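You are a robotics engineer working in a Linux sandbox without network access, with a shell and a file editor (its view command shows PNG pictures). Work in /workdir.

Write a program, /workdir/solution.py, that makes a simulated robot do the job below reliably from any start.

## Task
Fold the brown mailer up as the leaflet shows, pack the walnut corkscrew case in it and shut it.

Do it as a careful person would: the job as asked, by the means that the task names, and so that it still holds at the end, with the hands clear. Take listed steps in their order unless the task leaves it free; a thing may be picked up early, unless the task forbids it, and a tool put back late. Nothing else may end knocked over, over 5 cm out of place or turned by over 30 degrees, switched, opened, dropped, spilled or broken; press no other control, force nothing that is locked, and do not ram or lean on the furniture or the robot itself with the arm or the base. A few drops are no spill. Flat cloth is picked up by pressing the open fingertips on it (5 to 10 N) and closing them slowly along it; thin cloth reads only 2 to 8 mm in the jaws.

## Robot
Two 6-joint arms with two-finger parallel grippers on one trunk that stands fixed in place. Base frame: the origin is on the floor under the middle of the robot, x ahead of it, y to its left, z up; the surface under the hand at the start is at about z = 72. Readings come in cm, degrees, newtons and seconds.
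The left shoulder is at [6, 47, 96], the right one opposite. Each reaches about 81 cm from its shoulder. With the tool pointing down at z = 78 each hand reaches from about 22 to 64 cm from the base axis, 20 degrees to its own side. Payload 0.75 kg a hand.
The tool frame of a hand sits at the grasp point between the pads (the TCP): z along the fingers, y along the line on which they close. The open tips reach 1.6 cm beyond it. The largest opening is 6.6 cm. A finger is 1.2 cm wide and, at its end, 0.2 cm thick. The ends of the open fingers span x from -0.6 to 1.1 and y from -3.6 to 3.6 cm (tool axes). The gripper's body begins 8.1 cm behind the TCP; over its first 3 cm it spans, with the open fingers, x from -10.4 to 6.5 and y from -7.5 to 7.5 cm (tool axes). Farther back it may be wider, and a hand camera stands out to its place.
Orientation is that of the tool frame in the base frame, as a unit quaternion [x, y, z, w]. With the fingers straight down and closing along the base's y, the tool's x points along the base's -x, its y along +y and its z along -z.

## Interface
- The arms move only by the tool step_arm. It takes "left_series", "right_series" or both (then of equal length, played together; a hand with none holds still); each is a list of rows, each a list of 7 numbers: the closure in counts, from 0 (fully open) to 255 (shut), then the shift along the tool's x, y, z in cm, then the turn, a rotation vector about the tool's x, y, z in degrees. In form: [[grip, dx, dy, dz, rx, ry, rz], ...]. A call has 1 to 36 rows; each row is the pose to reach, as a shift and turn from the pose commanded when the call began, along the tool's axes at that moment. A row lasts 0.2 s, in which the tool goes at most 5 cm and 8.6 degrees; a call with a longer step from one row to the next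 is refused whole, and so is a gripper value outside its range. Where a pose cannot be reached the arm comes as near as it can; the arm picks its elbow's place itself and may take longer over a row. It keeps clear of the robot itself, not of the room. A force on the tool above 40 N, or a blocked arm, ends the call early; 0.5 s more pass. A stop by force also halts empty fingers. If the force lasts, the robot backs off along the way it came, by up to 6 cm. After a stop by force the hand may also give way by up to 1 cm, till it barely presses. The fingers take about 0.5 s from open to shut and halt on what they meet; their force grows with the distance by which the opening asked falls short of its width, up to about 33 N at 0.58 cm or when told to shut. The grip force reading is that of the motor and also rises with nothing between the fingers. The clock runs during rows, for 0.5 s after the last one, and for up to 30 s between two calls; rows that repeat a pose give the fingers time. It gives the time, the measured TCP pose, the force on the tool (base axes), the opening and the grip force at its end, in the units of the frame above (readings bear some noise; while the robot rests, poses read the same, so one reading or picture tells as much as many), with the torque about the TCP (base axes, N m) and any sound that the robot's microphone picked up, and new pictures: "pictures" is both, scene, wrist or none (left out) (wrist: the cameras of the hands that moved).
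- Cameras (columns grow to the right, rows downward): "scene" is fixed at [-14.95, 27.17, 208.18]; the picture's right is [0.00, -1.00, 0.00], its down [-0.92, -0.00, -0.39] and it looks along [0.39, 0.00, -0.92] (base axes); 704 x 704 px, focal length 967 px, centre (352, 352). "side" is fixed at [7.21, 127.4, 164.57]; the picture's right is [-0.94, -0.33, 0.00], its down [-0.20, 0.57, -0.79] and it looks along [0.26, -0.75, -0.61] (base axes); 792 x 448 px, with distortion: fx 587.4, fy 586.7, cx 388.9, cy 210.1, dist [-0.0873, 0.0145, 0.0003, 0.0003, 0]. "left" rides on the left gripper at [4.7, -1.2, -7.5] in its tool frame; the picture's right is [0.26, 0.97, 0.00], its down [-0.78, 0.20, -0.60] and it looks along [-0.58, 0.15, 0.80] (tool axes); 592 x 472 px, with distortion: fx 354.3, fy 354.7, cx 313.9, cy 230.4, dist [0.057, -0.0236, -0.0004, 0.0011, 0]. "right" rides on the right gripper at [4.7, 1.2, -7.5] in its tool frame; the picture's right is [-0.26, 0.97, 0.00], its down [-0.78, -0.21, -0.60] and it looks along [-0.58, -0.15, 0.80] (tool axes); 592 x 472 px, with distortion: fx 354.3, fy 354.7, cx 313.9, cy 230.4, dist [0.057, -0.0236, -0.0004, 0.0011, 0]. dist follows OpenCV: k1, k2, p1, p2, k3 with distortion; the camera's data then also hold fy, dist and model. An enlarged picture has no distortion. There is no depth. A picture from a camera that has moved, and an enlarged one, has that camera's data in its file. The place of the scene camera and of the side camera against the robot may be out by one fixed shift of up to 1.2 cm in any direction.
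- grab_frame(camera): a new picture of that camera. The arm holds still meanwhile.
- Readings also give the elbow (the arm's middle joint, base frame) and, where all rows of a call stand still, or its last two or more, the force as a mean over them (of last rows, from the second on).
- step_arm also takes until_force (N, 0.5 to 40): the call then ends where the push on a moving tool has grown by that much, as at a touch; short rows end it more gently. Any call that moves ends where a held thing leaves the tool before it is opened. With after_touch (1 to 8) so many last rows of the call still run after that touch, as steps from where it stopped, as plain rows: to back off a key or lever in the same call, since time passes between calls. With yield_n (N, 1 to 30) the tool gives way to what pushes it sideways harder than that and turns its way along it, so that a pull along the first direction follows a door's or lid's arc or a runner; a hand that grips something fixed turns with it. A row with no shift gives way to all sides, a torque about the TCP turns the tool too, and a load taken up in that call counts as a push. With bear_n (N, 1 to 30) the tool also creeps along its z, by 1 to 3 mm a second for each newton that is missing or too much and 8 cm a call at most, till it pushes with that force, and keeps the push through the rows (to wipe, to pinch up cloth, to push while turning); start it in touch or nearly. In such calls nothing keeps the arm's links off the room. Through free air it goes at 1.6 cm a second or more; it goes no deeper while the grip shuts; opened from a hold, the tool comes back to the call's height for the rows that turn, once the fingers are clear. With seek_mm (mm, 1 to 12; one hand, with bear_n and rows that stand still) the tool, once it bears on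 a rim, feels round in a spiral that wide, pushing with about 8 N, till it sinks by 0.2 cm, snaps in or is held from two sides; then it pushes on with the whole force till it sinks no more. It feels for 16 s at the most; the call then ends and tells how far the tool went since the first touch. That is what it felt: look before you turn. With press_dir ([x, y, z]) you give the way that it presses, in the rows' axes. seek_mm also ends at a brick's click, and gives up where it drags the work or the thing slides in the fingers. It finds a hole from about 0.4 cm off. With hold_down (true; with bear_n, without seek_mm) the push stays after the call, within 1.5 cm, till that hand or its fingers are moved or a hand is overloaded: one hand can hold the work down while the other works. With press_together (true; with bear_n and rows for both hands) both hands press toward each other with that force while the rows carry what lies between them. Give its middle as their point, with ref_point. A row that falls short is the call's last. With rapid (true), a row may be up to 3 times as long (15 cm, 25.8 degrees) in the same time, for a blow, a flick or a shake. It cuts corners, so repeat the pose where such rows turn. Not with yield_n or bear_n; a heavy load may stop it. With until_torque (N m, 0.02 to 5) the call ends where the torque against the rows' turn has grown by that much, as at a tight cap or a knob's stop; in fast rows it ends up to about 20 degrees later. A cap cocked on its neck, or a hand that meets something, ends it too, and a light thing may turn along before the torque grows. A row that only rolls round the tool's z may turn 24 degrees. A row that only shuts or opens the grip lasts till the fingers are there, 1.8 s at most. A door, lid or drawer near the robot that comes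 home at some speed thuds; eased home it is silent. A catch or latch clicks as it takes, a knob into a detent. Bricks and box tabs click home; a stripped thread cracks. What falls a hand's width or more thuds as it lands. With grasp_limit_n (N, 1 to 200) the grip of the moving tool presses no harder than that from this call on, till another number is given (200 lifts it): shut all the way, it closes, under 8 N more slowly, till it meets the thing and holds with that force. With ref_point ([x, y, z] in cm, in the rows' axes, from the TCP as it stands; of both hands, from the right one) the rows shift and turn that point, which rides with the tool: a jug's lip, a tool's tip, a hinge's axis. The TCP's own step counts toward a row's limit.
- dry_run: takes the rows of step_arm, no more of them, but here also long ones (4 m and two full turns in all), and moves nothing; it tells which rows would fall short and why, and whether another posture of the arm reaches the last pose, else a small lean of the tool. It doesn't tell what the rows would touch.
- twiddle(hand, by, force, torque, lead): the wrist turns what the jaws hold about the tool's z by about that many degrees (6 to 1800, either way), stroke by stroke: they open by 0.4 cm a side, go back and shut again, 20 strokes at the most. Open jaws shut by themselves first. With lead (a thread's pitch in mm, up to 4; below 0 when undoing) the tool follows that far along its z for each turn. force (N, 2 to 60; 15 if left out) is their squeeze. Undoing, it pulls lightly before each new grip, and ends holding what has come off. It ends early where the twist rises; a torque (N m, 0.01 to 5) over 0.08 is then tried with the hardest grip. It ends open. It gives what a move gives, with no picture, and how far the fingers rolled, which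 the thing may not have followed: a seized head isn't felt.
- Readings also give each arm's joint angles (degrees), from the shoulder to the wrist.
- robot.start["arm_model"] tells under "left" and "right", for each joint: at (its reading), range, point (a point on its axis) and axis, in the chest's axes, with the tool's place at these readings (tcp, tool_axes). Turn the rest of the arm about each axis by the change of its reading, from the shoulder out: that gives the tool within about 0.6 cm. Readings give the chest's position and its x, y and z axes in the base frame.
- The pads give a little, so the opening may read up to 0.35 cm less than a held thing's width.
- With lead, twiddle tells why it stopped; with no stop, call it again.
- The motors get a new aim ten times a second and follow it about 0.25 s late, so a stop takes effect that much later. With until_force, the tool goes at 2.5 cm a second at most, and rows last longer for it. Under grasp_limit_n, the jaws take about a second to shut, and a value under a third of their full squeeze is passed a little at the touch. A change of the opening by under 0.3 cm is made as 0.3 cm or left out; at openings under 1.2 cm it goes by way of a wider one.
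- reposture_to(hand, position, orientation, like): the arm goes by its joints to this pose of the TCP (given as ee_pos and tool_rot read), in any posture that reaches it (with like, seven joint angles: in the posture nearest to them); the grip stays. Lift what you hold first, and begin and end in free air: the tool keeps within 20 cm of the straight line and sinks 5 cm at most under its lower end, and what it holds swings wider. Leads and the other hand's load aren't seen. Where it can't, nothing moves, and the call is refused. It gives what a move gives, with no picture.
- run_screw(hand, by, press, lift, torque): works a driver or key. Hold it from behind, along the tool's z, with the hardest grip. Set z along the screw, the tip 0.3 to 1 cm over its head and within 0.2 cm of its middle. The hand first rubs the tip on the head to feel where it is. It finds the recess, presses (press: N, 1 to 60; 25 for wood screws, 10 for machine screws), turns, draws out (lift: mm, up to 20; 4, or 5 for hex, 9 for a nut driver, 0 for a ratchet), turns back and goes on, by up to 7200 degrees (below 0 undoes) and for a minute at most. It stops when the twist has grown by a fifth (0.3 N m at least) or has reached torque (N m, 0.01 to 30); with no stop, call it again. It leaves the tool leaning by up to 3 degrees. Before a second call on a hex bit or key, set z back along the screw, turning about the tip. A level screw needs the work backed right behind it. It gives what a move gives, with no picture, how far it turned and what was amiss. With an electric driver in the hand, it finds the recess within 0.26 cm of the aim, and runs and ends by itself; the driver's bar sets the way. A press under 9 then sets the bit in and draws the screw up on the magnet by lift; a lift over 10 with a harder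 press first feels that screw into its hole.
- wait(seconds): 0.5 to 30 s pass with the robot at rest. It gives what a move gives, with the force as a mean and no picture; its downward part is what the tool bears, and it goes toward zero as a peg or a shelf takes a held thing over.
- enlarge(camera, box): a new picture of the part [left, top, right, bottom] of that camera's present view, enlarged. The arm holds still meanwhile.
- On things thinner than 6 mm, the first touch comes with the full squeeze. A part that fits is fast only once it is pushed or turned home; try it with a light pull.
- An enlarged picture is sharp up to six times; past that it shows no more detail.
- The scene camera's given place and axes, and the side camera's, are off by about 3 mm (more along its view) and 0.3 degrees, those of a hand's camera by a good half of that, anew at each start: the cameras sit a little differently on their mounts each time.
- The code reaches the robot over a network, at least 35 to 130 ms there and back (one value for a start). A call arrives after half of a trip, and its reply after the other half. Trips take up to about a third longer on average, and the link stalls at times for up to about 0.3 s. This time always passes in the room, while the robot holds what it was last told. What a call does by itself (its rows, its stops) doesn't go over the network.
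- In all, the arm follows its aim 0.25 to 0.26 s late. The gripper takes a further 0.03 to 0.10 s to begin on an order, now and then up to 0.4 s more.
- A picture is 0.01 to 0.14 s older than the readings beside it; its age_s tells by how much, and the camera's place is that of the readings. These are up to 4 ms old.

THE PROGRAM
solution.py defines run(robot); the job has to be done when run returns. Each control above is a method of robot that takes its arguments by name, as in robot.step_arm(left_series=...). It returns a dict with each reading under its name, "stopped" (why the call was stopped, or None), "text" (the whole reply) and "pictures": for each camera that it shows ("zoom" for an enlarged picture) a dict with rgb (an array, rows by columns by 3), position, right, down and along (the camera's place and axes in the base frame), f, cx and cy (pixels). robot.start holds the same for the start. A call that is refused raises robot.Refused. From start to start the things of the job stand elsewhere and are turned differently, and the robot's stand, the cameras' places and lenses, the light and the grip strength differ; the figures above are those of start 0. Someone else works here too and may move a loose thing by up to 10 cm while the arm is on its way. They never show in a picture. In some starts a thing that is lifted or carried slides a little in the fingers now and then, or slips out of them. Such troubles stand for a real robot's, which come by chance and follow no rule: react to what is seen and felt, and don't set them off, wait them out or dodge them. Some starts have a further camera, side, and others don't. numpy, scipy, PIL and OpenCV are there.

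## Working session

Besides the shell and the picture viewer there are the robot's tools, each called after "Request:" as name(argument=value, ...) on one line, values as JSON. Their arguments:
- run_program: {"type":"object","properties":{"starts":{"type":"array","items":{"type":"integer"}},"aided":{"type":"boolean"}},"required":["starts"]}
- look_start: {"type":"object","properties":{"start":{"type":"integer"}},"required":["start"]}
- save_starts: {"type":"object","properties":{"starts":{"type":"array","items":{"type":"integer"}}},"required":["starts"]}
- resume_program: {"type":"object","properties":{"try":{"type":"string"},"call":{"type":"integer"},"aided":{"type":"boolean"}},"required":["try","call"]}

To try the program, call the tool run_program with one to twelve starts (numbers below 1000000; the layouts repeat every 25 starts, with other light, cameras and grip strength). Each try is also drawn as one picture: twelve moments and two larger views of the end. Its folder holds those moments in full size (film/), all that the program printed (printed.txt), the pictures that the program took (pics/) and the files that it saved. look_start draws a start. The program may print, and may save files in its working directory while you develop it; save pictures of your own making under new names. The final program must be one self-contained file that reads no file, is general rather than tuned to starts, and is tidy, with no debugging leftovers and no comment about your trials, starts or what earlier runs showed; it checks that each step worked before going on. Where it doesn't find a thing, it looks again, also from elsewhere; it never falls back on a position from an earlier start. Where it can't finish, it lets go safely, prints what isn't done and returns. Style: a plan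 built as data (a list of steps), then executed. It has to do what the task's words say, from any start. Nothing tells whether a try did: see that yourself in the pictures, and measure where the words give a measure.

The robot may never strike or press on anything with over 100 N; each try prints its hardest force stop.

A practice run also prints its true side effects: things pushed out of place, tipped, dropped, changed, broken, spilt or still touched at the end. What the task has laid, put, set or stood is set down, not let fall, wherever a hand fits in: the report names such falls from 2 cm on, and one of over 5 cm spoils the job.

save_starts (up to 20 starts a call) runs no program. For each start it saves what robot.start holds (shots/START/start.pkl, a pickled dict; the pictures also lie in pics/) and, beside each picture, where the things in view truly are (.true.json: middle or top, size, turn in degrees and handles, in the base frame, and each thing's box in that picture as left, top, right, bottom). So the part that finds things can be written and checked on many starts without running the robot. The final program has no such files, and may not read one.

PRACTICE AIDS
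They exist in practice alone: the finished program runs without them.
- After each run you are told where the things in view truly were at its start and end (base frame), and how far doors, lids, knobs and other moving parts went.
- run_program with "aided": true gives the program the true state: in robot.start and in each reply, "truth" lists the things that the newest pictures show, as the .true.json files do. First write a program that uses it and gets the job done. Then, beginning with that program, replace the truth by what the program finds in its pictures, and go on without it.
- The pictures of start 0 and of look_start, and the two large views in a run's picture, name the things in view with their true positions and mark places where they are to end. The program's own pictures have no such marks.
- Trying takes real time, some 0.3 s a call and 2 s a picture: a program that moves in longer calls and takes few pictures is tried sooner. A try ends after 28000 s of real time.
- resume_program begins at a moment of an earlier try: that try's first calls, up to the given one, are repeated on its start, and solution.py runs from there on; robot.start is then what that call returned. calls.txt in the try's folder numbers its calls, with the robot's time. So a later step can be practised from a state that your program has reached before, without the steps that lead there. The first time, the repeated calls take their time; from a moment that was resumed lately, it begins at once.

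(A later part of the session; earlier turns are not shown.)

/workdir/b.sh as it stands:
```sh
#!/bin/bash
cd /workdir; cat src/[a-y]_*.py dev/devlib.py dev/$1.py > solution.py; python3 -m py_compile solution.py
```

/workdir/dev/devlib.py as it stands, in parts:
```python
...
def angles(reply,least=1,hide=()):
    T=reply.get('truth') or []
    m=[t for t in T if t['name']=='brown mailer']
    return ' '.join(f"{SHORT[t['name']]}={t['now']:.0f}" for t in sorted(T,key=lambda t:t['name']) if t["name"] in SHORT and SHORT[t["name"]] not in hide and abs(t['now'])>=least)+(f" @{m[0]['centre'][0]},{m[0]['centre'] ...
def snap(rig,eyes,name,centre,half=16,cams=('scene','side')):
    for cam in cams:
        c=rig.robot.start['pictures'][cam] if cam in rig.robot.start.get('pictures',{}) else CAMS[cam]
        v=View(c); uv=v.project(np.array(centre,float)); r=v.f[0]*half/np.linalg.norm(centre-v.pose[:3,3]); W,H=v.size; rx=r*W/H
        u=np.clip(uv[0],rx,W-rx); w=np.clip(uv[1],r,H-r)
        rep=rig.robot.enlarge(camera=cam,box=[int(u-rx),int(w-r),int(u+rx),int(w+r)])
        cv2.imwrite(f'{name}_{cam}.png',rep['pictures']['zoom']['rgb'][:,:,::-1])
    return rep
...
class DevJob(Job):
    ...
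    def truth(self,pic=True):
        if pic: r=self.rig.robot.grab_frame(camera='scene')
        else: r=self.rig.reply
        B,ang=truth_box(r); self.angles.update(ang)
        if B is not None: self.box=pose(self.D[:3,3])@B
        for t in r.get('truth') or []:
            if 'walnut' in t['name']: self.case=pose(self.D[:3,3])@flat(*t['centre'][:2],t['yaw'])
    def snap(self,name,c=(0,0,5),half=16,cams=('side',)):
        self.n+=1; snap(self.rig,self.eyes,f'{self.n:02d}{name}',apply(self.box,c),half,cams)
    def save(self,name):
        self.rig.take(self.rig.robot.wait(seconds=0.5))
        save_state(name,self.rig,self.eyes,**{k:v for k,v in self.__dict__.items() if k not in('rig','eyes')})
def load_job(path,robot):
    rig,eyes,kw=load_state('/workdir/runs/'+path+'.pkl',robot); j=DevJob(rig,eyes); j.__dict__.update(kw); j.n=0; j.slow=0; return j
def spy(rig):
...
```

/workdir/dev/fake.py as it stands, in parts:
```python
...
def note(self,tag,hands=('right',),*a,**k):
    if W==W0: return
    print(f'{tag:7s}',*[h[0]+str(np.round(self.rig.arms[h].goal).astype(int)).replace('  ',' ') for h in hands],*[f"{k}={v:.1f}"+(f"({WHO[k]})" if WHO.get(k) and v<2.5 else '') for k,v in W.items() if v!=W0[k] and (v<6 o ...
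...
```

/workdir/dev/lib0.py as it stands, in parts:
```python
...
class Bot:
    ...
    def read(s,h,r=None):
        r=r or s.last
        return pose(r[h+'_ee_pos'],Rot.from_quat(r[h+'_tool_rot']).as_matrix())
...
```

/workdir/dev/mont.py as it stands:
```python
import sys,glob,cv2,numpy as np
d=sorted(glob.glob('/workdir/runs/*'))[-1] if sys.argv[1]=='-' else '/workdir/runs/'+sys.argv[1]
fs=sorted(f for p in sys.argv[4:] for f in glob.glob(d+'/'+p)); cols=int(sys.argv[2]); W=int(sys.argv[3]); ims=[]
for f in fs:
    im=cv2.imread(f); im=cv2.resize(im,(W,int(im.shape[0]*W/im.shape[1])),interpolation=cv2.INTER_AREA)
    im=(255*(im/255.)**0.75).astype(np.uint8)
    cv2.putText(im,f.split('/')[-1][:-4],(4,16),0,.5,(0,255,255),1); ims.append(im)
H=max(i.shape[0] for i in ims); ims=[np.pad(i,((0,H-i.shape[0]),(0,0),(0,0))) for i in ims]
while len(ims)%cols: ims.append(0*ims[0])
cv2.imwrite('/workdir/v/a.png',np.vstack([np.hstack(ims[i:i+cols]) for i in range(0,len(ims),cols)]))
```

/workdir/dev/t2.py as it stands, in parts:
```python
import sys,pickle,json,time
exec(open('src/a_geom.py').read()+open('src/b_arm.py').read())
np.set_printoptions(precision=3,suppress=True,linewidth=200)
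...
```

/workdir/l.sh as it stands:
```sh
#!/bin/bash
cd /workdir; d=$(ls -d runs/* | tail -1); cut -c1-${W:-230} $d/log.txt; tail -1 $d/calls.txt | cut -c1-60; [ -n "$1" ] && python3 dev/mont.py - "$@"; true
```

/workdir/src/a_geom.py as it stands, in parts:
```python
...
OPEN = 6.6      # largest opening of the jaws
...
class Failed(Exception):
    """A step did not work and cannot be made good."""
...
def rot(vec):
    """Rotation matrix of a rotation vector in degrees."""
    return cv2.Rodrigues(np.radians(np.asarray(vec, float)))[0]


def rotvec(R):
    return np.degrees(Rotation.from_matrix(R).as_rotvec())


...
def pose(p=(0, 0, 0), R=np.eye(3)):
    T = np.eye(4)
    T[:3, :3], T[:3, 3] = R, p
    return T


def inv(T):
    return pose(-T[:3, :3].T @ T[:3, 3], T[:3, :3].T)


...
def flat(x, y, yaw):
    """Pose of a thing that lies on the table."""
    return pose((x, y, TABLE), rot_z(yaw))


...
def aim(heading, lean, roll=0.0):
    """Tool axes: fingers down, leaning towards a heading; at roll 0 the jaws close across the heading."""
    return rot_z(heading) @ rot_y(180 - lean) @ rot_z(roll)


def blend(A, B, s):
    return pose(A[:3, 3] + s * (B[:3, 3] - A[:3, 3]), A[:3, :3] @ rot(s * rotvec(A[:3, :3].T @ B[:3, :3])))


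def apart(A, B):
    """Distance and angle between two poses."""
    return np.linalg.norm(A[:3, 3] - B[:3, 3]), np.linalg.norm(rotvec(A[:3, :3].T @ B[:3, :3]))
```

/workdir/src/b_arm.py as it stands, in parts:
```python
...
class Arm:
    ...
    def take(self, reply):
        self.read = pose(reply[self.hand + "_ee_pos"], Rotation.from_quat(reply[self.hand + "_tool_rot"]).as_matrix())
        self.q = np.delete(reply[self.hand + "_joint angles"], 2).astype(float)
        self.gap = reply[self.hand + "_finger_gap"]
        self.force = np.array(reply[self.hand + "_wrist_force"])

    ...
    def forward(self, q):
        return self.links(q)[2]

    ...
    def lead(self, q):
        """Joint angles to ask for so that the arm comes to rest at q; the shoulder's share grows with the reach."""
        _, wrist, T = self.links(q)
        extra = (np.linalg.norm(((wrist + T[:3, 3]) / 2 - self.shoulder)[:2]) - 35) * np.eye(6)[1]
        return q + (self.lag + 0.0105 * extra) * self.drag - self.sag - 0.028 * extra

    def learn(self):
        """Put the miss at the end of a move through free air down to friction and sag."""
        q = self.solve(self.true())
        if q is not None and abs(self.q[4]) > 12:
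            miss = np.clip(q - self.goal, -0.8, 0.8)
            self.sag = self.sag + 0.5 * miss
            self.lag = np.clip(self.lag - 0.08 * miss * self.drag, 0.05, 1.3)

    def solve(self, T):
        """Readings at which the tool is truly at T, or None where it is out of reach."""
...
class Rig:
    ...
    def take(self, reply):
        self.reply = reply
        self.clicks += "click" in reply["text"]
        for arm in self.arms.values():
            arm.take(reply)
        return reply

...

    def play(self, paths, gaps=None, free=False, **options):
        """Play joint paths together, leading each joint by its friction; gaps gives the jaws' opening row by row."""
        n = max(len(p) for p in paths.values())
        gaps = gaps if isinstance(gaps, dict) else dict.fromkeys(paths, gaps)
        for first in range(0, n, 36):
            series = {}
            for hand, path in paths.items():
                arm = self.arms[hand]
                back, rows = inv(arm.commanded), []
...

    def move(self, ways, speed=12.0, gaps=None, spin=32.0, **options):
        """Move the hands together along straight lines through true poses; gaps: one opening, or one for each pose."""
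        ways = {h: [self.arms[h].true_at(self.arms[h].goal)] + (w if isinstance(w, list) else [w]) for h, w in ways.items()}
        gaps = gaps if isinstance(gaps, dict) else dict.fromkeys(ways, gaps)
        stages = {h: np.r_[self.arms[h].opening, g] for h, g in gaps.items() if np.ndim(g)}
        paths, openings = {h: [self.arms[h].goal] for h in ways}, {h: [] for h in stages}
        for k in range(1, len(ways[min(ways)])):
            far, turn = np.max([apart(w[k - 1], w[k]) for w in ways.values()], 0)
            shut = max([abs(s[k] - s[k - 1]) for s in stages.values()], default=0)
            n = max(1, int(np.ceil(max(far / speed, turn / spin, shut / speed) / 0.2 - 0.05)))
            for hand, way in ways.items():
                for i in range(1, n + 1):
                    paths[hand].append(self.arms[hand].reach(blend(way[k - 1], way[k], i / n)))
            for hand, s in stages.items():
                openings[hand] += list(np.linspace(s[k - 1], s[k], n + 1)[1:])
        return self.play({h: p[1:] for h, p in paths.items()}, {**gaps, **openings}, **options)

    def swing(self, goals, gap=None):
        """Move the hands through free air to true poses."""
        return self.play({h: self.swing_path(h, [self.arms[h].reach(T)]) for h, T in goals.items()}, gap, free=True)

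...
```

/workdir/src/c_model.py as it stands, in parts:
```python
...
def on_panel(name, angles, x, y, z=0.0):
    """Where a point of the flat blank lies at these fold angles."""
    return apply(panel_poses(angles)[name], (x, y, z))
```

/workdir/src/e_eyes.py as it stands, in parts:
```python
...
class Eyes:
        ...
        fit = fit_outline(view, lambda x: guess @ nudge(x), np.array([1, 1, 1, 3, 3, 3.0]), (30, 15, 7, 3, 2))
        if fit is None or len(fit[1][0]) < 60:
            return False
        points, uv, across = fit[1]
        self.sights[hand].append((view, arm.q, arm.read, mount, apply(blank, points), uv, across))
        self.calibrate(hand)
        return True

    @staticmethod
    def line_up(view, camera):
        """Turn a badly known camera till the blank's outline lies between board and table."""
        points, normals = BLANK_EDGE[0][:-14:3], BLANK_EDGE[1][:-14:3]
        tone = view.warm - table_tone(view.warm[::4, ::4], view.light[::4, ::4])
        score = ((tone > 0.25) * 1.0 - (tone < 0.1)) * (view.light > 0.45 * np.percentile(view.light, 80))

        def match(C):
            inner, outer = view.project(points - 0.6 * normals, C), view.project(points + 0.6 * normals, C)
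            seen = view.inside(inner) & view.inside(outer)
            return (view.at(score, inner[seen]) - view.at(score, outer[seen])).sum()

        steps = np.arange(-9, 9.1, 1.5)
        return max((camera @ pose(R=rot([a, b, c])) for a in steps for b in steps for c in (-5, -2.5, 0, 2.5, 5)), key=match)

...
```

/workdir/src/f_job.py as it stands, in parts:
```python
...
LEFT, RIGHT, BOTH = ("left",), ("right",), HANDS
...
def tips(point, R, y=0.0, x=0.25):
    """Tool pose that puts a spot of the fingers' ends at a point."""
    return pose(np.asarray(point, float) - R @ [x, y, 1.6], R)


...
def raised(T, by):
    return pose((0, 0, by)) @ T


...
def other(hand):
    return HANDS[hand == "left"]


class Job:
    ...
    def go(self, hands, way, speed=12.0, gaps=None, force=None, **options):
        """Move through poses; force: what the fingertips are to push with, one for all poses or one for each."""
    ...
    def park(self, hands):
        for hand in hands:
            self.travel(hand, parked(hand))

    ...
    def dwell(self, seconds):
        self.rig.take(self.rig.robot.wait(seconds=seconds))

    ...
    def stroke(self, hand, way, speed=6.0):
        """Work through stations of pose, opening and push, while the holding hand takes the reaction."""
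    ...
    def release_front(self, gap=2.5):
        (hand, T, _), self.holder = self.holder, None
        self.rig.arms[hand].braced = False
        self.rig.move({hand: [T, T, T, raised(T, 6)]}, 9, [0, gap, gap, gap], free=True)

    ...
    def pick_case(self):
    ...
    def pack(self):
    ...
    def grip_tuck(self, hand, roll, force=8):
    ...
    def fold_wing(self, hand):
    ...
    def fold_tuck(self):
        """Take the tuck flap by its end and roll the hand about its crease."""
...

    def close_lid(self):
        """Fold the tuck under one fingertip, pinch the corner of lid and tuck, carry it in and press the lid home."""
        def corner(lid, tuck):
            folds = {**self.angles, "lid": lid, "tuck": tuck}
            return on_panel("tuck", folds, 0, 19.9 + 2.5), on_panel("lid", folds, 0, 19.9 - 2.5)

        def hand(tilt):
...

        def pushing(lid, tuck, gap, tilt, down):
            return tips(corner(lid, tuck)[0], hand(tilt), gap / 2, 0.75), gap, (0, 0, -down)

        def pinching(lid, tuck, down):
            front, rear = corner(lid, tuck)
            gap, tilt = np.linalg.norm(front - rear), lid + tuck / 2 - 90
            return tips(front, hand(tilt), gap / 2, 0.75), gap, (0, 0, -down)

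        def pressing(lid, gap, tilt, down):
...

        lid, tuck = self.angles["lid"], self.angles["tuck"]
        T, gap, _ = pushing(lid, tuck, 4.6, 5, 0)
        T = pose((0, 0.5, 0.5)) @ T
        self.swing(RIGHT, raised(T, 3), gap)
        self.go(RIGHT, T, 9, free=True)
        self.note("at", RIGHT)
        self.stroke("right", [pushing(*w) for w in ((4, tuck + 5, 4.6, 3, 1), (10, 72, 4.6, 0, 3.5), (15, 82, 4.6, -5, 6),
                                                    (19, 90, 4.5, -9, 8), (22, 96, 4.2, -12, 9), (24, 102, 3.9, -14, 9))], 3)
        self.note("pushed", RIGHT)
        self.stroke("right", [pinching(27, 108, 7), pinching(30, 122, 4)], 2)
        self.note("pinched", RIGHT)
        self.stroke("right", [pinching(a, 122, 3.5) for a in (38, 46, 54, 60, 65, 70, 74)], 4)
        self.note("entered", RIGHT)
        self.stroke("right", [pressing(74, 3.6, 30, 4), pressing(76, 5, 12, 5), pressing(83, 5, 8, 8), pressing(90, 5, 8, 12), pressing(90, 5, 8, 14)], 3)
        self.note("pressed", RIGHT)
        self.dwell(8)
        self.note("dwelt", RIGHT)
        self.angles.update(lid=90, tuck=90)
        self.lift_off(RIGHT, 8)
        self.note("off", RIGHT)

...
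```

View /workdir/runs/056_start2/film.png

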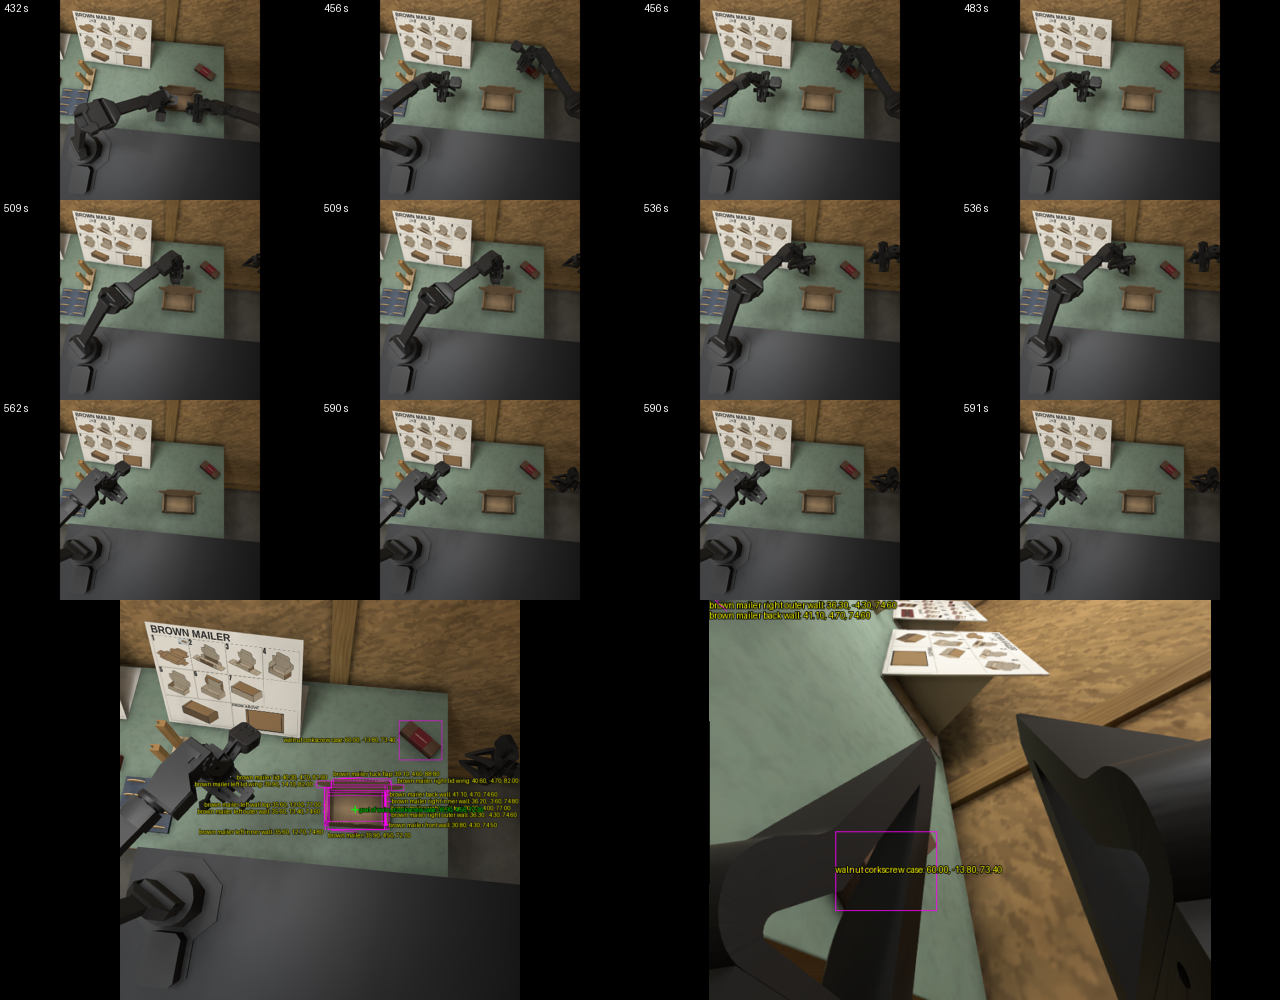

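```bash
cd /workdir && python3 - <<'E'
p='src/b_arm.py'; s=open(p).read()
a=s.index("    def play(self"); b=s.index("    def move(self")
s=s[:a]+'''    def rows(self, paths, gaps):
        """For each row and hand the pose to command and the opening; each joint is led by its friction."""
        n = max(len(p) for p in paths.values())
        rows = [{h: (self.arms[h].commanded, self.arms[h].opening) for h in paths}]
        for i in range(n):
            last, row = rows[-1], {}
            for hand, path in paths.items():
                arm, q = self.arms[hand], path[min(i, len(path) - 1)]
                if not arm.braced:
                    arm.drag = np.clip(arm.drag + (q - arm.goal) / 0.15, -1, 1)
                if gaps.get(hand) is not None:
                    arm.opening = float(np.clip(np.broadcast_to(gaps[hand], n)[i], 0, OPEN))
                arm.goal = q
                row[hand] = arm.forward(arm.lead(q)), arm.opening
            parts = 1 + int(max(np.max(np.divide(apart(last[h][0], row[h][0]), (4.9, 8.4))) for h in paths))
            rows += [{h: (blend(last[h][0], T, (k + 1) / parts), gap) for h, (T, gap) in row.items()} for k in range(parts)]
        return rows[1:]

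    def play(self, paths, gaps=None, free=False, **options):
        """Play joint paths together; gaps gives the jaws' opening row by row."""
        rows = self.rows(paths, gaps if isinstance(gaps, dict) else dict.fromkeys(paths, gaps))
        for first in range(0, len(rows), 36):
            series = {}
            for hand in paths:
                arm, part = self.arms[hand], [row[hand] for row in rows[first:first + 36]]
                steps = [(inv(arm.commanded) @ T, gap) for T, gap in part]
                series[hand + "_series"] = [[round(255 * (1 - gap / OPEN)), *map(float, T[:3, 3]), *map(float, rotvec(T[:3, :3]))]
                                            for T, gap in steps]
                arm.commanded = part[-1][0]
            self.take(self.robot.step_arm(**series, **options))
            if self.reply["stopped"] or "out of reach" in self.reply["text"]:
                for hand in paths:
                    arm = self.arms[hand]
                    arm.goal, arm.commanded, arm.drag = arm.q.copy(), arm.read.copy(), np.zeros(6)
                if "until_force" in options:
                    return False
                raise Failed(self.reply["stopped"] or "a pose was out of reach")
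        for hand in paths if free else ():
            self.arms[hand].learn()
        return True

'''+s[b:]
open(p,'w').write(s)
E
cat > dev/e29.py <<'E'
ASIDE=pose((24,-1,16),aim(180,25,0))
def run(robot):
    j=load_job('052_start2/s9',robot); rig=j.rig; spy(rig); j.case=flat(58.2,-10.7,57); j.truth()
    j.hide=('lfe','lbe','rfe','rbe','ri','ro','rt','li','lo','lt')
    j.swing(LEFT,ASIDE)
    j.release_front(); j.park(RIGHT); j.truth()
    j.pick_case(); j.pack(); j.swing(RIGHT,ASIDE); j.truth(); j.save('s10')
    j.hide+=('case',)
    for hand in ('right','left'):
        j.grip_tuck(other(hand),180)
        j.fold_wing(hand)
        j.swing((hand,),raised(ASIDE,6))
        j.release_front(4); j.swing((other(hand),),raised(ASIDE,6)); j.truth()
    j.park(LEFT); j.save('s11'); j.hide+=('lw','rw')
    j.fold_tuck(); j.truth(); j.save('s12')
    j.slow=2; j.close_lid(); j.park(RIGHT); j.dwell(10); j.note('end',()); j.snap('end',half=12,cams=('scene','side')); j.save('s13')
E
./b.sh e29 && python3 dev/fake.py | cut -c1-170 | tail -n +8
```

```text
gripped l[ 45 28 85  6 55 122] q5=24.4 card=2.3(tuck) fing=0.1(tuck)
over    r[ 63 37 84 -46 43 93] hh=0.1 HH=2.2 card=4.0 fing=1.3(right wing) Hcard=0.0(tuck)
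off     r[47 19 96 14 42 38] hh=1.0 HH=2.4 card=4.1 fing=2.0(lid) Hcard=0.0(tuck)
gripped r[ 51 39 66  7 59 138] card=4.2 fing=0.0(tuck)
over    l[ 58 27 103 -59 36 93] hh=0.2 dq=14.2 HH=2.2 card=4.0 fing=1.2(left wing) Hcard=0.0(tuck)
off     l[ 39 11 108 15 43 18] hh=0.9 HH=2.4 card=4.1 fing=2.0(lid) Hcard=0.0(tuck)
gripped r[ 36 35 101 108 50 36] card=5.6 fing=0.0(tuck)
over    r[ 42  49 110 151  78 -103] low=4.0 card=3.3 fing=0.1(right wing)
back    r[ 41 36 113 144 57 -47] low=4.4 card=3.8 fing=0.1(right wing)
off     r[ 37 32 123 141 62 -49] fing=0.1(tuck)
at      r[ 50 43 56 17 57 -46] card=5.0 fing=1.3(tuck)
pushed  r[ 48 52 52 29 68 -48] card=3.1 fing=0.2(tuck)
pinched r[ 53 43 68 21 49 -48] card=2.9 fing=0.2(tuck)
entered r[ 74 47 83 -61 41 26] plat=3.2 card=3.1 fing=0.2(tuck)
pressed r[ 60 44 84 12 31 -39] plat=4.8 card=4.4 fing=0.0(tuck)
off     r[ 59 30 91 11 38 -39] card=4.2 fing=0.1(lid)
end    
```

```bash
cd /workdir && sed -i "s/    j.release_front(); j.park(RIGHT); j.truth()/    j.slide(flat(40,2.5,-90)); j.release_front(); j.park(RIGHT); j.truth()/" dev/e29.py && ./b.sh e29 && python3 dev/fake.py | cut -c1-120 | grep -E "took|entered|at  |pushed|FAIL"
```

```text
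took    r[ 32 60 54 14 46 -32] low=4.9 plat=5.4 q5=24.6 card=0.2(right wing) fing=0.0(right inner)
at      r[ 48 44 55 18 58 -49] card=5.2 fing=1.3(tuck)
pushed  r[ 46 53 50 29 70 -49] card=3.1 fing=0.2(tuck)
entered r[ 71 46 85 -63 39 26] plat=4.7 card=3.1 fing=0.2(tuck)
```

Request:
resume_program(try="052_start2", call=206, aided=true)

```text
start 2: the program crashed; ended at 595 s after 63 calls; force stops 0; side effects: mailer lid is still touched; mailer flap is still touched; picture: runs/057_start2/film.png
truly, at the start (base frame, cm): brown mailer middle [29.2, 1.5, 72.1], turned -78.0 degrees; walnut corkscrew case middle [58.2, -10.7, 73.4], turned 57.0 degrees; brown mailer inside top [29.6, 1.6, 72.3], turned -78.0 degrees; brown mailer right inner wall middle [32.7, -14.8, 72.1], turned to 0.0 degrees (shut 90.0, open 0.0); brown mailer right wall top middle [32.1, -12.2, 72.1], turned to 0.0 degrees (shut 90.0, open 0.0); brown mailer left lid wing middle [42.0, 13.9, 72.1], turned to 0.0 degrees (shut 90.0, open 0.0); brown mailer left back ear middle [34.2, 13.5, 72.1], turned to 0.0 degrees (shut 90.0, open 0.0); brown mailer right outer wall middle [31.6, -9.5, 72.1], turned to -0.0 degrees (shut 90.0, open 0.0); brown mailer right back ear middle [38.7, -7.4, 72.1], turned to 0.0 degrees (shut 90.0, open 0.0); brown mailer lid middle [43.8, 4.6, 72.1], turned to -0.0 degrees (shut 90.0, open 0.0); brown mailer back wall middle [36.6, 3.1, 72.1], turned to -0.0 degrees (shut 90.0, open 0.0); brown mailer tuck flap middle [50.7, 6.1, 72.1], turned to 0.0 degrees (shut 90.0, open 0.0); brown mailer left outer wall middle [26.9, 12.5, 72.1], turned to -0.0 degrees (shut 90.0, open 0.0); brown mailer right front ear middle [24.2, -10.5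, 72.1], turned to -0.0 degrees (shut 90.0, open 0.0); brown mailer right lid wing middle [45.9, -4.5, 72.1], turned to 0.0 degrees (shut 90.0, open 0.0); brown mailer left wall top middle [26.3, 15.2, 72.1], turned to -0.0 degrees (shut 90.0, open 0.0)
truly, at the end (base frame, cm): brown mailer middle [40.8, 2.6, 72.1], turned -88.0 degrees; walnut corkscrew case middle [41.0, 2.2, 73.7], turned 92.0 degrees; brown mailer inside top [41.2, 2.6, 72.3], turned -88.0 degrees; brown mailer tuck flap middle [39.7, 2.6, 83.7], turned to 120.4 degrees (shut 90.0, open 0.0); brown mailer lid middle [43.2, 2.7, 81.2], turned to 29.4 degrees (shut 90.0, open 0.0); brown mailer left lid wing middle [41.4, 10.1, 80.5], turned to 97.3 degrees (shut 90.0, open 0.0); brown mailer right wall top middle [41.1, -5.9, 77.0], turned to 79.7 degrees (shut 90.0, open 0.0); brown mailer back wall middle [45.9, 2.8, 74.6], turned to 91.5 degrees (shut 90.0, open 0.0); brown mailer front wall middle [35.6, 2.4, 74.5], turned to 89.5 degrees (shut 90.0, open 0.0); brown mailer left wall top middle [40.5, 11.1, 77.0], turned to 79.7 degrees (shut 90.0, open 0.0); brown mailer right inner wall middle [41.1, -5.5, 74.7], turned to 99.3 degrees (shut 90.0, open 0.0); brown mailer left inner wall middle [40.5, 10.8, 74.7], turned to 99.3 degrees (shut 90.0, open 0.0); brown mailer right front ear middle [38.2, -6.0, 74.4], turned to 89.4 degrees (shut 90.0, open 0.0); brown mailer left outer wall middle [40.5, 11.5, 74.6], turned to 89.5 degrees (shut 90.0, open 0.0); brown mailer left front ear middle [37.5, 11.0, 74.4], turned to 89.4 degrees (shut 90.0, open 0.0); grooved oak batten middle [43.0, 59.0, 81.1], turned -90.0 degrees
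truly, parts that move: brown mailer right inner wall turns from 90 (shut) to 0 (open) degrees: 0 at the start, 0 to 99.4 on the way, 99.3 at the end; brown mailer right wall top turns from 90 (shut) to 0 (open) degrees: 0 at the start, 0 to 79.7 on the way, 79.7 at the end; brown mailer left lid wing turns from 90 (shut) to 0 (open) degrees: 0 at the start, -0.6 to 172 on the way, 97.3 at the end; brown mailer left back ear turns from 90 (shut) to 0 (open) degrees: 0 at the start, 0 to 0 on the way, 0 at the end; brown mailer right outer wall turns from 90 (shut) to 0 (open) degrees: -0 at the start, -0 to 89.5 on the way, 89.5 at the end; brown mailer right back ear turns from 90 (shut) to 0 (open) degrees: 0 at the start, 0 to 0 on the way, 0 at the end; brown mailer lid turns from 90 (shut) to 0 (open) degrees: -0 at the start, -10.6 to 32.7 on the way, 29.4 at the end; brown mailer back wall turns from 90 (shut) to 0 (open) degrees: -0 at the start, -0 to 91.5 on the way, 91.5 at the end
Traceback (most recent call last):
  File "solution.py", line 1304, in run
    j.slow=2; j.close_lid(); j.park(RIGHT); j.dwell(10); j.note('end',()); j.snap('end',half=12,cams=('scene','side')); j.save('s13')
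              ~~~~~~~~~~~^^
  File "solution.py", line 1182, in close_lid
    self.stroke("right", [pinching(27, 108, 7), pinching(30, 122, 4)], 2)
    ~~~~~~~~~~~^^^^^^^^^^^^^^^^^^^^^^^^^^^^^^^^^^^^^^^^^^^^^^^^^^^^^^^^^^
  File "solution.py", line 813, in stroke
    self.rig.move(ways, speed, gaps)
    ~~~~~~~~~~~~~^^^^^^^^^^^^^^^^^^^
  File "solution.py", line 278, in move
    return self.play({h: p[1:] for h, p in paths.items()}, {**gaps, **openings}, **options)
           ~~~~~~~~~^^^^^^^^^^^^^^^^^^^^^^^^^^^^^^^^^^^^^^^^^^^^^^^^^^^^^^^^^^^^^^^^^^^^^^^
  File "solution.py", line 1281, in f
    try: ok=play(paths,*a,**k)
            ~~~~^^^^^^^^^^^^^^
  File "solution.py", line 258, in play
    raise Failed(self.reply["stopped"] or "a pose was out of reach")
<run_path>.Failed: stopped in row 5 (right hand): the held thing left the tool; the commanded pose is now the measured one
```

```bash
cd /workdir && ./l.sh 2 600 '0*' | tail -n +7
```

```text
468s off B=89 F=89 lid=-2 @39.8,2.8 -88 t0 case[40.3, 2.4, 73.7] 91 t0  
saved s10 t 471.7
482s gripped L miss(-0.0 0.0 -0.2) g0.2 F20 B=89 F=89 lid=-2 @39.8,2.8 -88 t0  
491s over R miss(-0.2 0.1 0.2) g0.0 F16 H(-0.0 -0.3 -0.1) F13 B=89 F=89 lid=-2 rw=172 @39.3,3.1 -92 t0  
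497s off H(-0.0 -0.4 -0.1) F12 B=89 F=89 lid=-2 rw=98 @39.3,3.1 -91 t0  
519s gripped R miss(0.0 -0.0 -0.0) g0.2 F14 B=89 F=89 rw=98 @39.3,3.1 -91 t0  
528s over L miss(0.2 0.4 0.4) g0.0 F14 H(-0.0 -0.2 -0.0) F20 B=90 F=90 lw=170 rw=98 @39.0,2.9 -89 t0  
534s off H(-0.0 -0.0 -0.1) F17 B=90 F=90 lw=97 lid=-3 rw=98 @39.0,2.9 -89 t0  
saved s11 t 550.6
560s gripped R miss(0.0 0.1 -0.1) g0.2 F4 B=90 F=90 lid=-3 @39.0,2.9 -89 t0  
566s over R miss(-0.2 -0.2 -0.3) g0.2 F11 B=92 F=90 lid=18 tuck=93 @40.5,3.1 -87 t0  
574s dwelt R miss(-0.2 -0.1 -0.3) g0.2 F8 B=92 F=90 lid=18 tuck=93 @40.5,3.1 -87 t0  
577s back R miss(0.0 0.1 -0.1) g0.2 F3 B=91 F=90 lid=4 tuck=50 @40.5,2.9 -88 t0  
579s off B=91 F=90 lid=4 tuck=50 @40.5,2.9 -88 t0  
saved s12 t 580.4
587s at R miss(-0.1 0.1 0.4) g4.6 F5 B=91 F=90 lid=4 tuck=50 @40.5,2.9 -88 t0  
589s k0 R miss(0.2 -0.1 -0.5) g4.6 F12 B=91 F=90 lid=13 tuck=77 @40.5,2.9 -88 t0  
591s k2 R miss(0.1 -0.6 -1.0) g4.6 F21 B=91 F=90 lid=27 tuck=96 @40.5,2.9 -88 t0  
592s k4 R miss(0.1 -0.8 -1.3) g4.0 F18 B=91 F=90 lid=33 tuck=105 @40.8,2.9 -89 t0  
592s pushed R miss(0.1 -0.8 -1.3) g4.0 F18 B=91 F=90 lid=33 tuck=105 @40.8,2.9 -89 t0  
STOP stopped in row 5 (right hand): the held thing left the tool; the commanded pose is now the measured one {'left': array([ 0., -0.,  0.]), 'right': array([-3., -3., -1.])} B=92 F=90 li=99 lw=97 lo=90 lt=80 lid=29 rfe=89 ri=99 r
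269 594.7 s step_arm
Traceback (most recent call last):
  File "/workdir/dev/mont.py", line 8, in <module>
    H=max(i.shape[0] for i in ims); ims=[np.pad(i,((0,H-i.shape[0]),(0,0),(0,0))) for i in ims]
ValueError: max() iterable argument is empty
```

```bash
cd /workdir && python3 - <<'E'
p='src/b_arm.py'; s=open(p).read()
a=s.index("        for first in range(0, len(rows), 36):"); b=s.index("        for hand in paths if free else ():")
s=s[:a]+'''        while rows:
            series, done = {}, 36
            for hand in paths:
                arm, part = self.arms[hand], [row[hand] for row in rows[:36]]
                steps = [(inv(arm.commanded) @ T, gap) for T, gap in part]
                series[hand + "_series"] = [[round(255 * (1 - gap / OPEN)), *map(float, T[:3, 3]), *map(float, rotvec(T[:3, :3]))]
                                            for T, gap in steps]
                arm.commanded = part[-1][0]
            why = self.take(self.robot.step_arm(**series, **options))["stopped"] or ""
            if "left the tool" in why and not any(len(self.arms[h].load) for h in paths):
                done = int(re.search(r"row (\\d+)", why).group(1))
                for hand in paths:
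                    self.arms[hand].commanded = self.arms[hand].read
                rows = self.bridge({h: self.arms[h].read for h in paths}, rows[done - 1]) + rows[done:]
                continue
            if why or "out of reach" in self.reply["text"]:
                for hand in paths:
                    arm = self.arms[hand]
                    arm.goal, arm.commanded, arm.drag = arm.q.copy(), arm.read.copy(), np.zeros(6)
                if "until_force" in options:
                    return False
                raise Failed(why or "a pose was out of reach")
            rows = rows[36:]
'''+s[b:]
s=s.replace("series, done = {}, 36","series = {}")
s=s.replace('''            parts = 1 + int(max(np.max(np.divide(apart(last[h][0], row[h][0]), (4.9, 8.4))) for h in paths))
            rows += [{h: (blend(last[h][0], T, (k + 1) / parts), gap) for h, (T, gap) in row.items()} for k in range(parts)]
''','''            rows += self.bridge({h: T for h, (T, _) in last.items()}, row)
''')
s=s.replace('''    def rows(self, paths, gaps):''','''    @staticmethod
    def bridge(start, row):
        """As many rows as it takes to get from poses to a row."""
        n = 1 + int(max(np.max(np.divide(apart(start[h], T), (4.9, 8.4))) for h, (T, _) in row.items()))
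        return [{h: (blend(start[h], T, (k + 1) / n), gap) for h, (T, gap) in row.items()} for k in range(n)]

    def rows(self, paths, gaps):''')
open(p,'w').write(s)
p='src/a_geom.py'; s=open(p).read()
s="import re\n"+s
open(p,'w').write(s)
p='src/f_job.py'; s=open(p).read()
a=s.index("    def close_lid(self):"); b=s.index('''        self.note("entered", RIGHT)''')
s=s[:a]+'''    def close_lid(self):
        """Fold the tuck under one fingertip, pinch the corner of lid and tuck, carry it in and press the lid home."""
        def corner(lid, tuck):
            """The fingertips' spots on the tuck and the lid, and the two creases."""
            folds = {**self.angles, "lid": lid, "tuck": tuck}
            return [on_panel(name, folds, 0, y) for name, y in (("tuck", 22.4), ("lid", 17.4), ("lid", 19.9), ("lid", 9.95))]

        def hand(tilt):
            return rot((tilt, 0, 0)) @ aim(180, np.interp(tilt, [5, 30], [26, 12]))

        def pushing(lid, tuck, gap, tilt, moments=(0, 0)):
            spot, _, *creases = corner(lid, tuck)
            force = np.linalg.solve([np.cross([1, 0, 0], spot - crease)[1:] for crease in creases], moments)
            return tips(spot, hand(tilt), gap / 2, 0.75), gap, np.r_[0, force]

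        def pinching(lid, tuck, along):
            front, rear, *_ = corner(lid, tuck)
            gap, tilt = np.linalg.norm(front - rear), lid + tuck / 2 - 90
            return tips(front, hand(tilt), gap / 2, 0.75), gap, rot((lid, 0, 0)) @ [0, -2.8, -along]

        def pressing(lid, gap, tilt, down):
            return tips(corner(lid, 90)[1], hand(tilt), -gap / 2, 0.75), gap, (0, 0, -down)

        lid, tuck = self.angles["lid"], self.angles["tuck"]
        T, gap, _ = pushing(lid, tuck, 4.6, 5)
        T = pose((0, 0.5, 0.5)) @ T
        self.swing(RIGHT, raised(T, 3), gap)
        self.go(RIGHT, T, 9, free=True)
        self.note("at", RIGHT)
        self.stroke("right", [pushing(*w) for w in (
            (lid + 3, tuck + 6, 4.6, 3, (3, 8)), (12, 72, 4.6, 0, (10, 20)), (17, 82, 4.6, -4, (15, 22)),
            (22, 91, 4.5, -7, (20, 22)), (26, 99, 4.2, -9, (21, 22)), (28, 105, 3.7, -10, (21, 22)))], 3)
        self.note("pushed", RIGHT)
        self.stroke("right", [pinching(30, 112, 6), pinching(32, 122, 3)], 2)
        self.note("pinched", RIGHT)
        self.stroke("right", [pinching(a, 122, 2) for a in (38, 46, 54, 60, 65, 70, 74)], 4)
'''+s[b:]
open(p,'w').write(s)
E
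cat > dev/e30.py <<'E'
def run(robot):
    j=load_job('057_start2/s12',robot); rig=j.rig; spy(rig); j.truth()
    j.slow=2; j.close_lid(); j.park(RIGHT); j.dwell(10); j.note('end',()); j.snap('end',half=12,cams=('scene','side')); j.save('s13')
E
./b.sh e30 && python3 dev/fake.py | cut -c1-170; grep " wait" runs/057_start2/calls.txt | tail -3
```

```text
at      r[ 47 47 50 19 62 -51] card=5.1 fing=1.2(tuck)
pushed  r[ 45 51 54 27 64 -52] card=3.0 fing=0.2(tuck)
pinched r[ 51 43 69 22 48 -53] card=2.8 fing=0.2(tuck)
entered r[ 69 46 86 -66 37 26] plat=5.3 card=3.1 fing=0.2(tuck)
pressed r[ 56 44 84 16 32 -49] card=4.5 fing=0.1(tuck)
off     r[ 55 31 90 15 38 -48] card=3.8 fing=0.1(lid)
end    
254 550.6 s wait
259 573.6 s wait
263 580.4 s wait
```

Request:
resume_program(try="057_start2", call=263, aided=true)

```text
start 2: the program ran to its end; ended at 632 s after 21 calls; force stops 0; side effects: none; picture: runs/058_start2/film.png
truly, at the start (base frame, cm): brown mailer middle [29.2, 1.5, 72.1], turned -78.0 degrees; walnut corkscrew case middle [58.2, -10.7, 73.4], turned 57.0 degrees; brown mailer inside top [29.6, 1.6, 72.3], turned -78.0 degrees; brown mailer right inner wall middle [32.7, -14.8, 72.1], turned to 0.0 degrees (shut 90.0, open 0.0); brown mailer right wall top middle [32.1, -12.2, 72.1], turned to 0.0 degrees (shut 90.0, open 0.0); brown mailer left lid wing middle [42.0, 13.9, 72.1], turned to 0.0 degrees (shut 90.0, open 0.0); brown mailer left back ear middle [34.2, 13.5, 72.1], turned to 0.0 degrees (shut 90.0, open 0.0); brown mailer right outer wall middle [31.6, -9.5, 72.1], turned to -0.0 degrees (shut 90.0, open 0.0); brown mailer right back ear middle [38.7, -7.4, 72.1], turned to 0.0 degrees (shut 90.0, open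 0.0); brown mailer lid middle [43.8, 4.6, 72.1], turned to -0.0 degrees (shut 90.0, open 0.0); brown mailer back wall middle [36.6, 3.1, 72.1], turned to -0.0 degrees (shut 90.0, open 0.0); brown mailer tuck flap middle [50.7, 6.1, 72.1], turned to 0.0 degrees (shut 90.0, open 0.0); brown mailer left outer wall middle [26.9, 12.5, 72.1], turned to -0.0 degrees (shut 90.0, open 0.0); brown mailer right front ear middle [24.2, -10.5, 72.1], turned to -0.0 degrees (shut 90.0, open 0.0); brown mailer right lid wing middle [45.9, -4.5, 72.1], turned to 0.0 degrees (shut 90.0, open 0.0); brown mailer left wall top middle [26.3, 15.2, 72.1], turned to -0.0 degrees (shut 90.0, open 0.0)
truly, at the end (base frame, cm): brown mailer middle [38.0, 2.9, 72.1], turned -87.0 degrees; walnut corkscrew case middle [38.4, 2.4, 73.7], turned 93.0 degrees; brown mailer inside top [38.4, 2.9, 72.3], turned -87.0 degrees; brown mailer left wall top middle [37.5, 11.4, 77.0], turned to 79.7 degrees (shut 90.0, open 0.0); brown mailer left lid wing middle [37.3, 10.4, 76.9], turned to 96.7 degrees (shut 90.0, open 0.0); grooved oak batten middle [43.0, 59.0, 81.1], turned -90.0 degrees; brown mailer left front ear middle [34.6, 11.3, 74.4], turned to 89.4 degrees (shut 90.0, open 0.0); brown mailer left outer wall middle [37.5, 11.8, 74.6], turned to 89.5 degrees (shut 90.0, open 0.0); brown mailer left inner wall middle [37.6, 11.1, 74.7], turned to 99.3 degrees (shut 90.0, open 0.0); brown mailer right wall top middle [38.4, -5.6, 77.0], turned to 79.8 degrees (shut 90.0, open 0.0); grooved oak batten middle [50.0, 59.0, 81.1], turned -90.0 degrees; brown mailer right front ear middle [35.4, -5.7, 74.4], turned to 89.4 degrees (shut 90.0, open 0.0); brown mailer tuck flap middle [33.3,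 2.7, 77.9], turned to 101.2 degrees (shut 90.0, open 0.0); brown mailer right outer wall middle [38.4, -5.9, 74.6], turned to 89.5 degrees (shut 90.0, open 0.0); brown mailer lid middle [38.3, 2.9, 78.5], turned to 71.5 degrees (shut 90.0, open 0.0); oval beech biscuit middle [24.9, 61.6, 73.7], turned -90.0 degrees
truly, parts that move: brown mailer right inner wall turns from 90 (shut) to 0 (open) degrees: 0 at the start, 0 to 99.4 on the way, 99.2 at the end; brown mailer right wall top turns from 90 (shut) to 0 (open) degrees: 0 at the start, 0 to 79.8 on the way, 79.8 at the end; brown mailer left lid wing turns from 90 (shut) to 0 (open) degrees: 0 at the start, -0.6 to 171.1 on the way, 96.7 at the end; brown mailer left back ear turns from 90 (shut) to 0 (open) degrees: 0 at the start, 0 to 0 on the way, 0 at the end; brown mailer right outer wall turns from 90 (shut) to 0 (open) degrees: -0 at the start, -0 to 89.5 on the way, 89.5 at the end; brown mailer right back ear turns from 90 (shut) to 0 (open) degrees: 0 at the start, 0 to 0 on the way, 0 at the end; brown mailer lid turns from 90 (shut) to 0 (open) degrees: -0 at the start, -9.4 to 86.8 on the way, 71.5 at the end; brown mailer back wall turns from 90 (shut) to 0 (open) degrees: -0 at the start, -0 to 91.6 on the way, 90.8 at the end
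```

```bash
cd /workdir && ./l.sh 2 600 '0*'
```

```text
588s at R miss(-0.1 0.1 0.3) g4.6 F5 B=91 F=90 lid=3 tuck=51 @40.2,2.9 -88 t0  
590s k0 R miss(0.1 0.1 -0.1) g4.6 F9 B=91 F=90 lid=13 tuck=71 @40.2,2.9 -88 t0  
592s k2 R miss(0.3 0.5 -0.4) g4.6 F13 B=91 F=90 lid=22 tuck=103 @40.3,2.8 -88 t0  
594s k4 R miss(1.1 1.6 -0.6) g3.7 F7 B=91 F=90 lid=15 tuck=127 @40.3,2.8 -88 t0  
594s pushed R miss(1.1 1.6 -0.6) g3.7 F7 B=91 F=90 lid=15 tuck=127 @40.3,2.8 -88 t0  
596s pinched R miss(0.7 0.4 -0.4) g2.7 F20 B=92 F=90 lid=14 tuck=145 @38.2,3.1 -86 t0  
598s k0 R miss(0.6 1.0 0.4) g2.7 F15 B=92 F=90 lid=22 tuck=145 @38.2,3.1 -86 t0  
599s k2 R miss(0.5 0.6 -0.0) g2.7 F7 B=92 F=90 lid=45 tuck=148 @38.1,3.1 -87 t0  
600s k4 R miss(0.4 0.5 -0.0) g2.7 F8 B=92 F=90 lid=60 tuck=149 @38.1,3.1 -87 t0  
601s k6 R miss(0.4 0.5 -0.0) g2.7 F8 B=92 F=90 lid=65 tuck=149 @38.2,3.1 -87 t0  
601s entered R miss(0.4 0.5 -0.0) g2.7 F8 B=92 F=90 lid=65 tuck=149 @38.2,3.1 -87 t0  
604s k0 R miss(0.6 0.4 0.0) g4.9 F5 B=92 F=90 lid=67 tuck=116 @37.8,2.9 -87 t0  
606s k2 R miss(0.6 0.1 0.2) g5.2 F22 B=91 F=90 lid=86 tuck=101 @37.8,2.9 -87 t0  
607s k4 R miss(0.6 0.1 0.2) g5.2 F22 B=91 F=90 lid=86 tuck=101 @37.8,2.9 -87 t0  
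607s pressed R miss(0.6 0.1 0.2) g5.2 F22 B=91 F=90 lid=86 tuck=101 @37.8,2.9 -87 t0  
615s dwelt R miss(0.5 0.1 0.2) g5.2 F23 B=91 F=90 lid=87 tuck=100 @37.8,2.9 -87 t0  
617s off B=91 F=90 lid=72 tuck=101 @38.0,2.9 -87 t0  
631s end lid=72 tuck=101 @38.0,2.9 -87 t0  
saved s13 t 632.3
284 632.3 s wait
```

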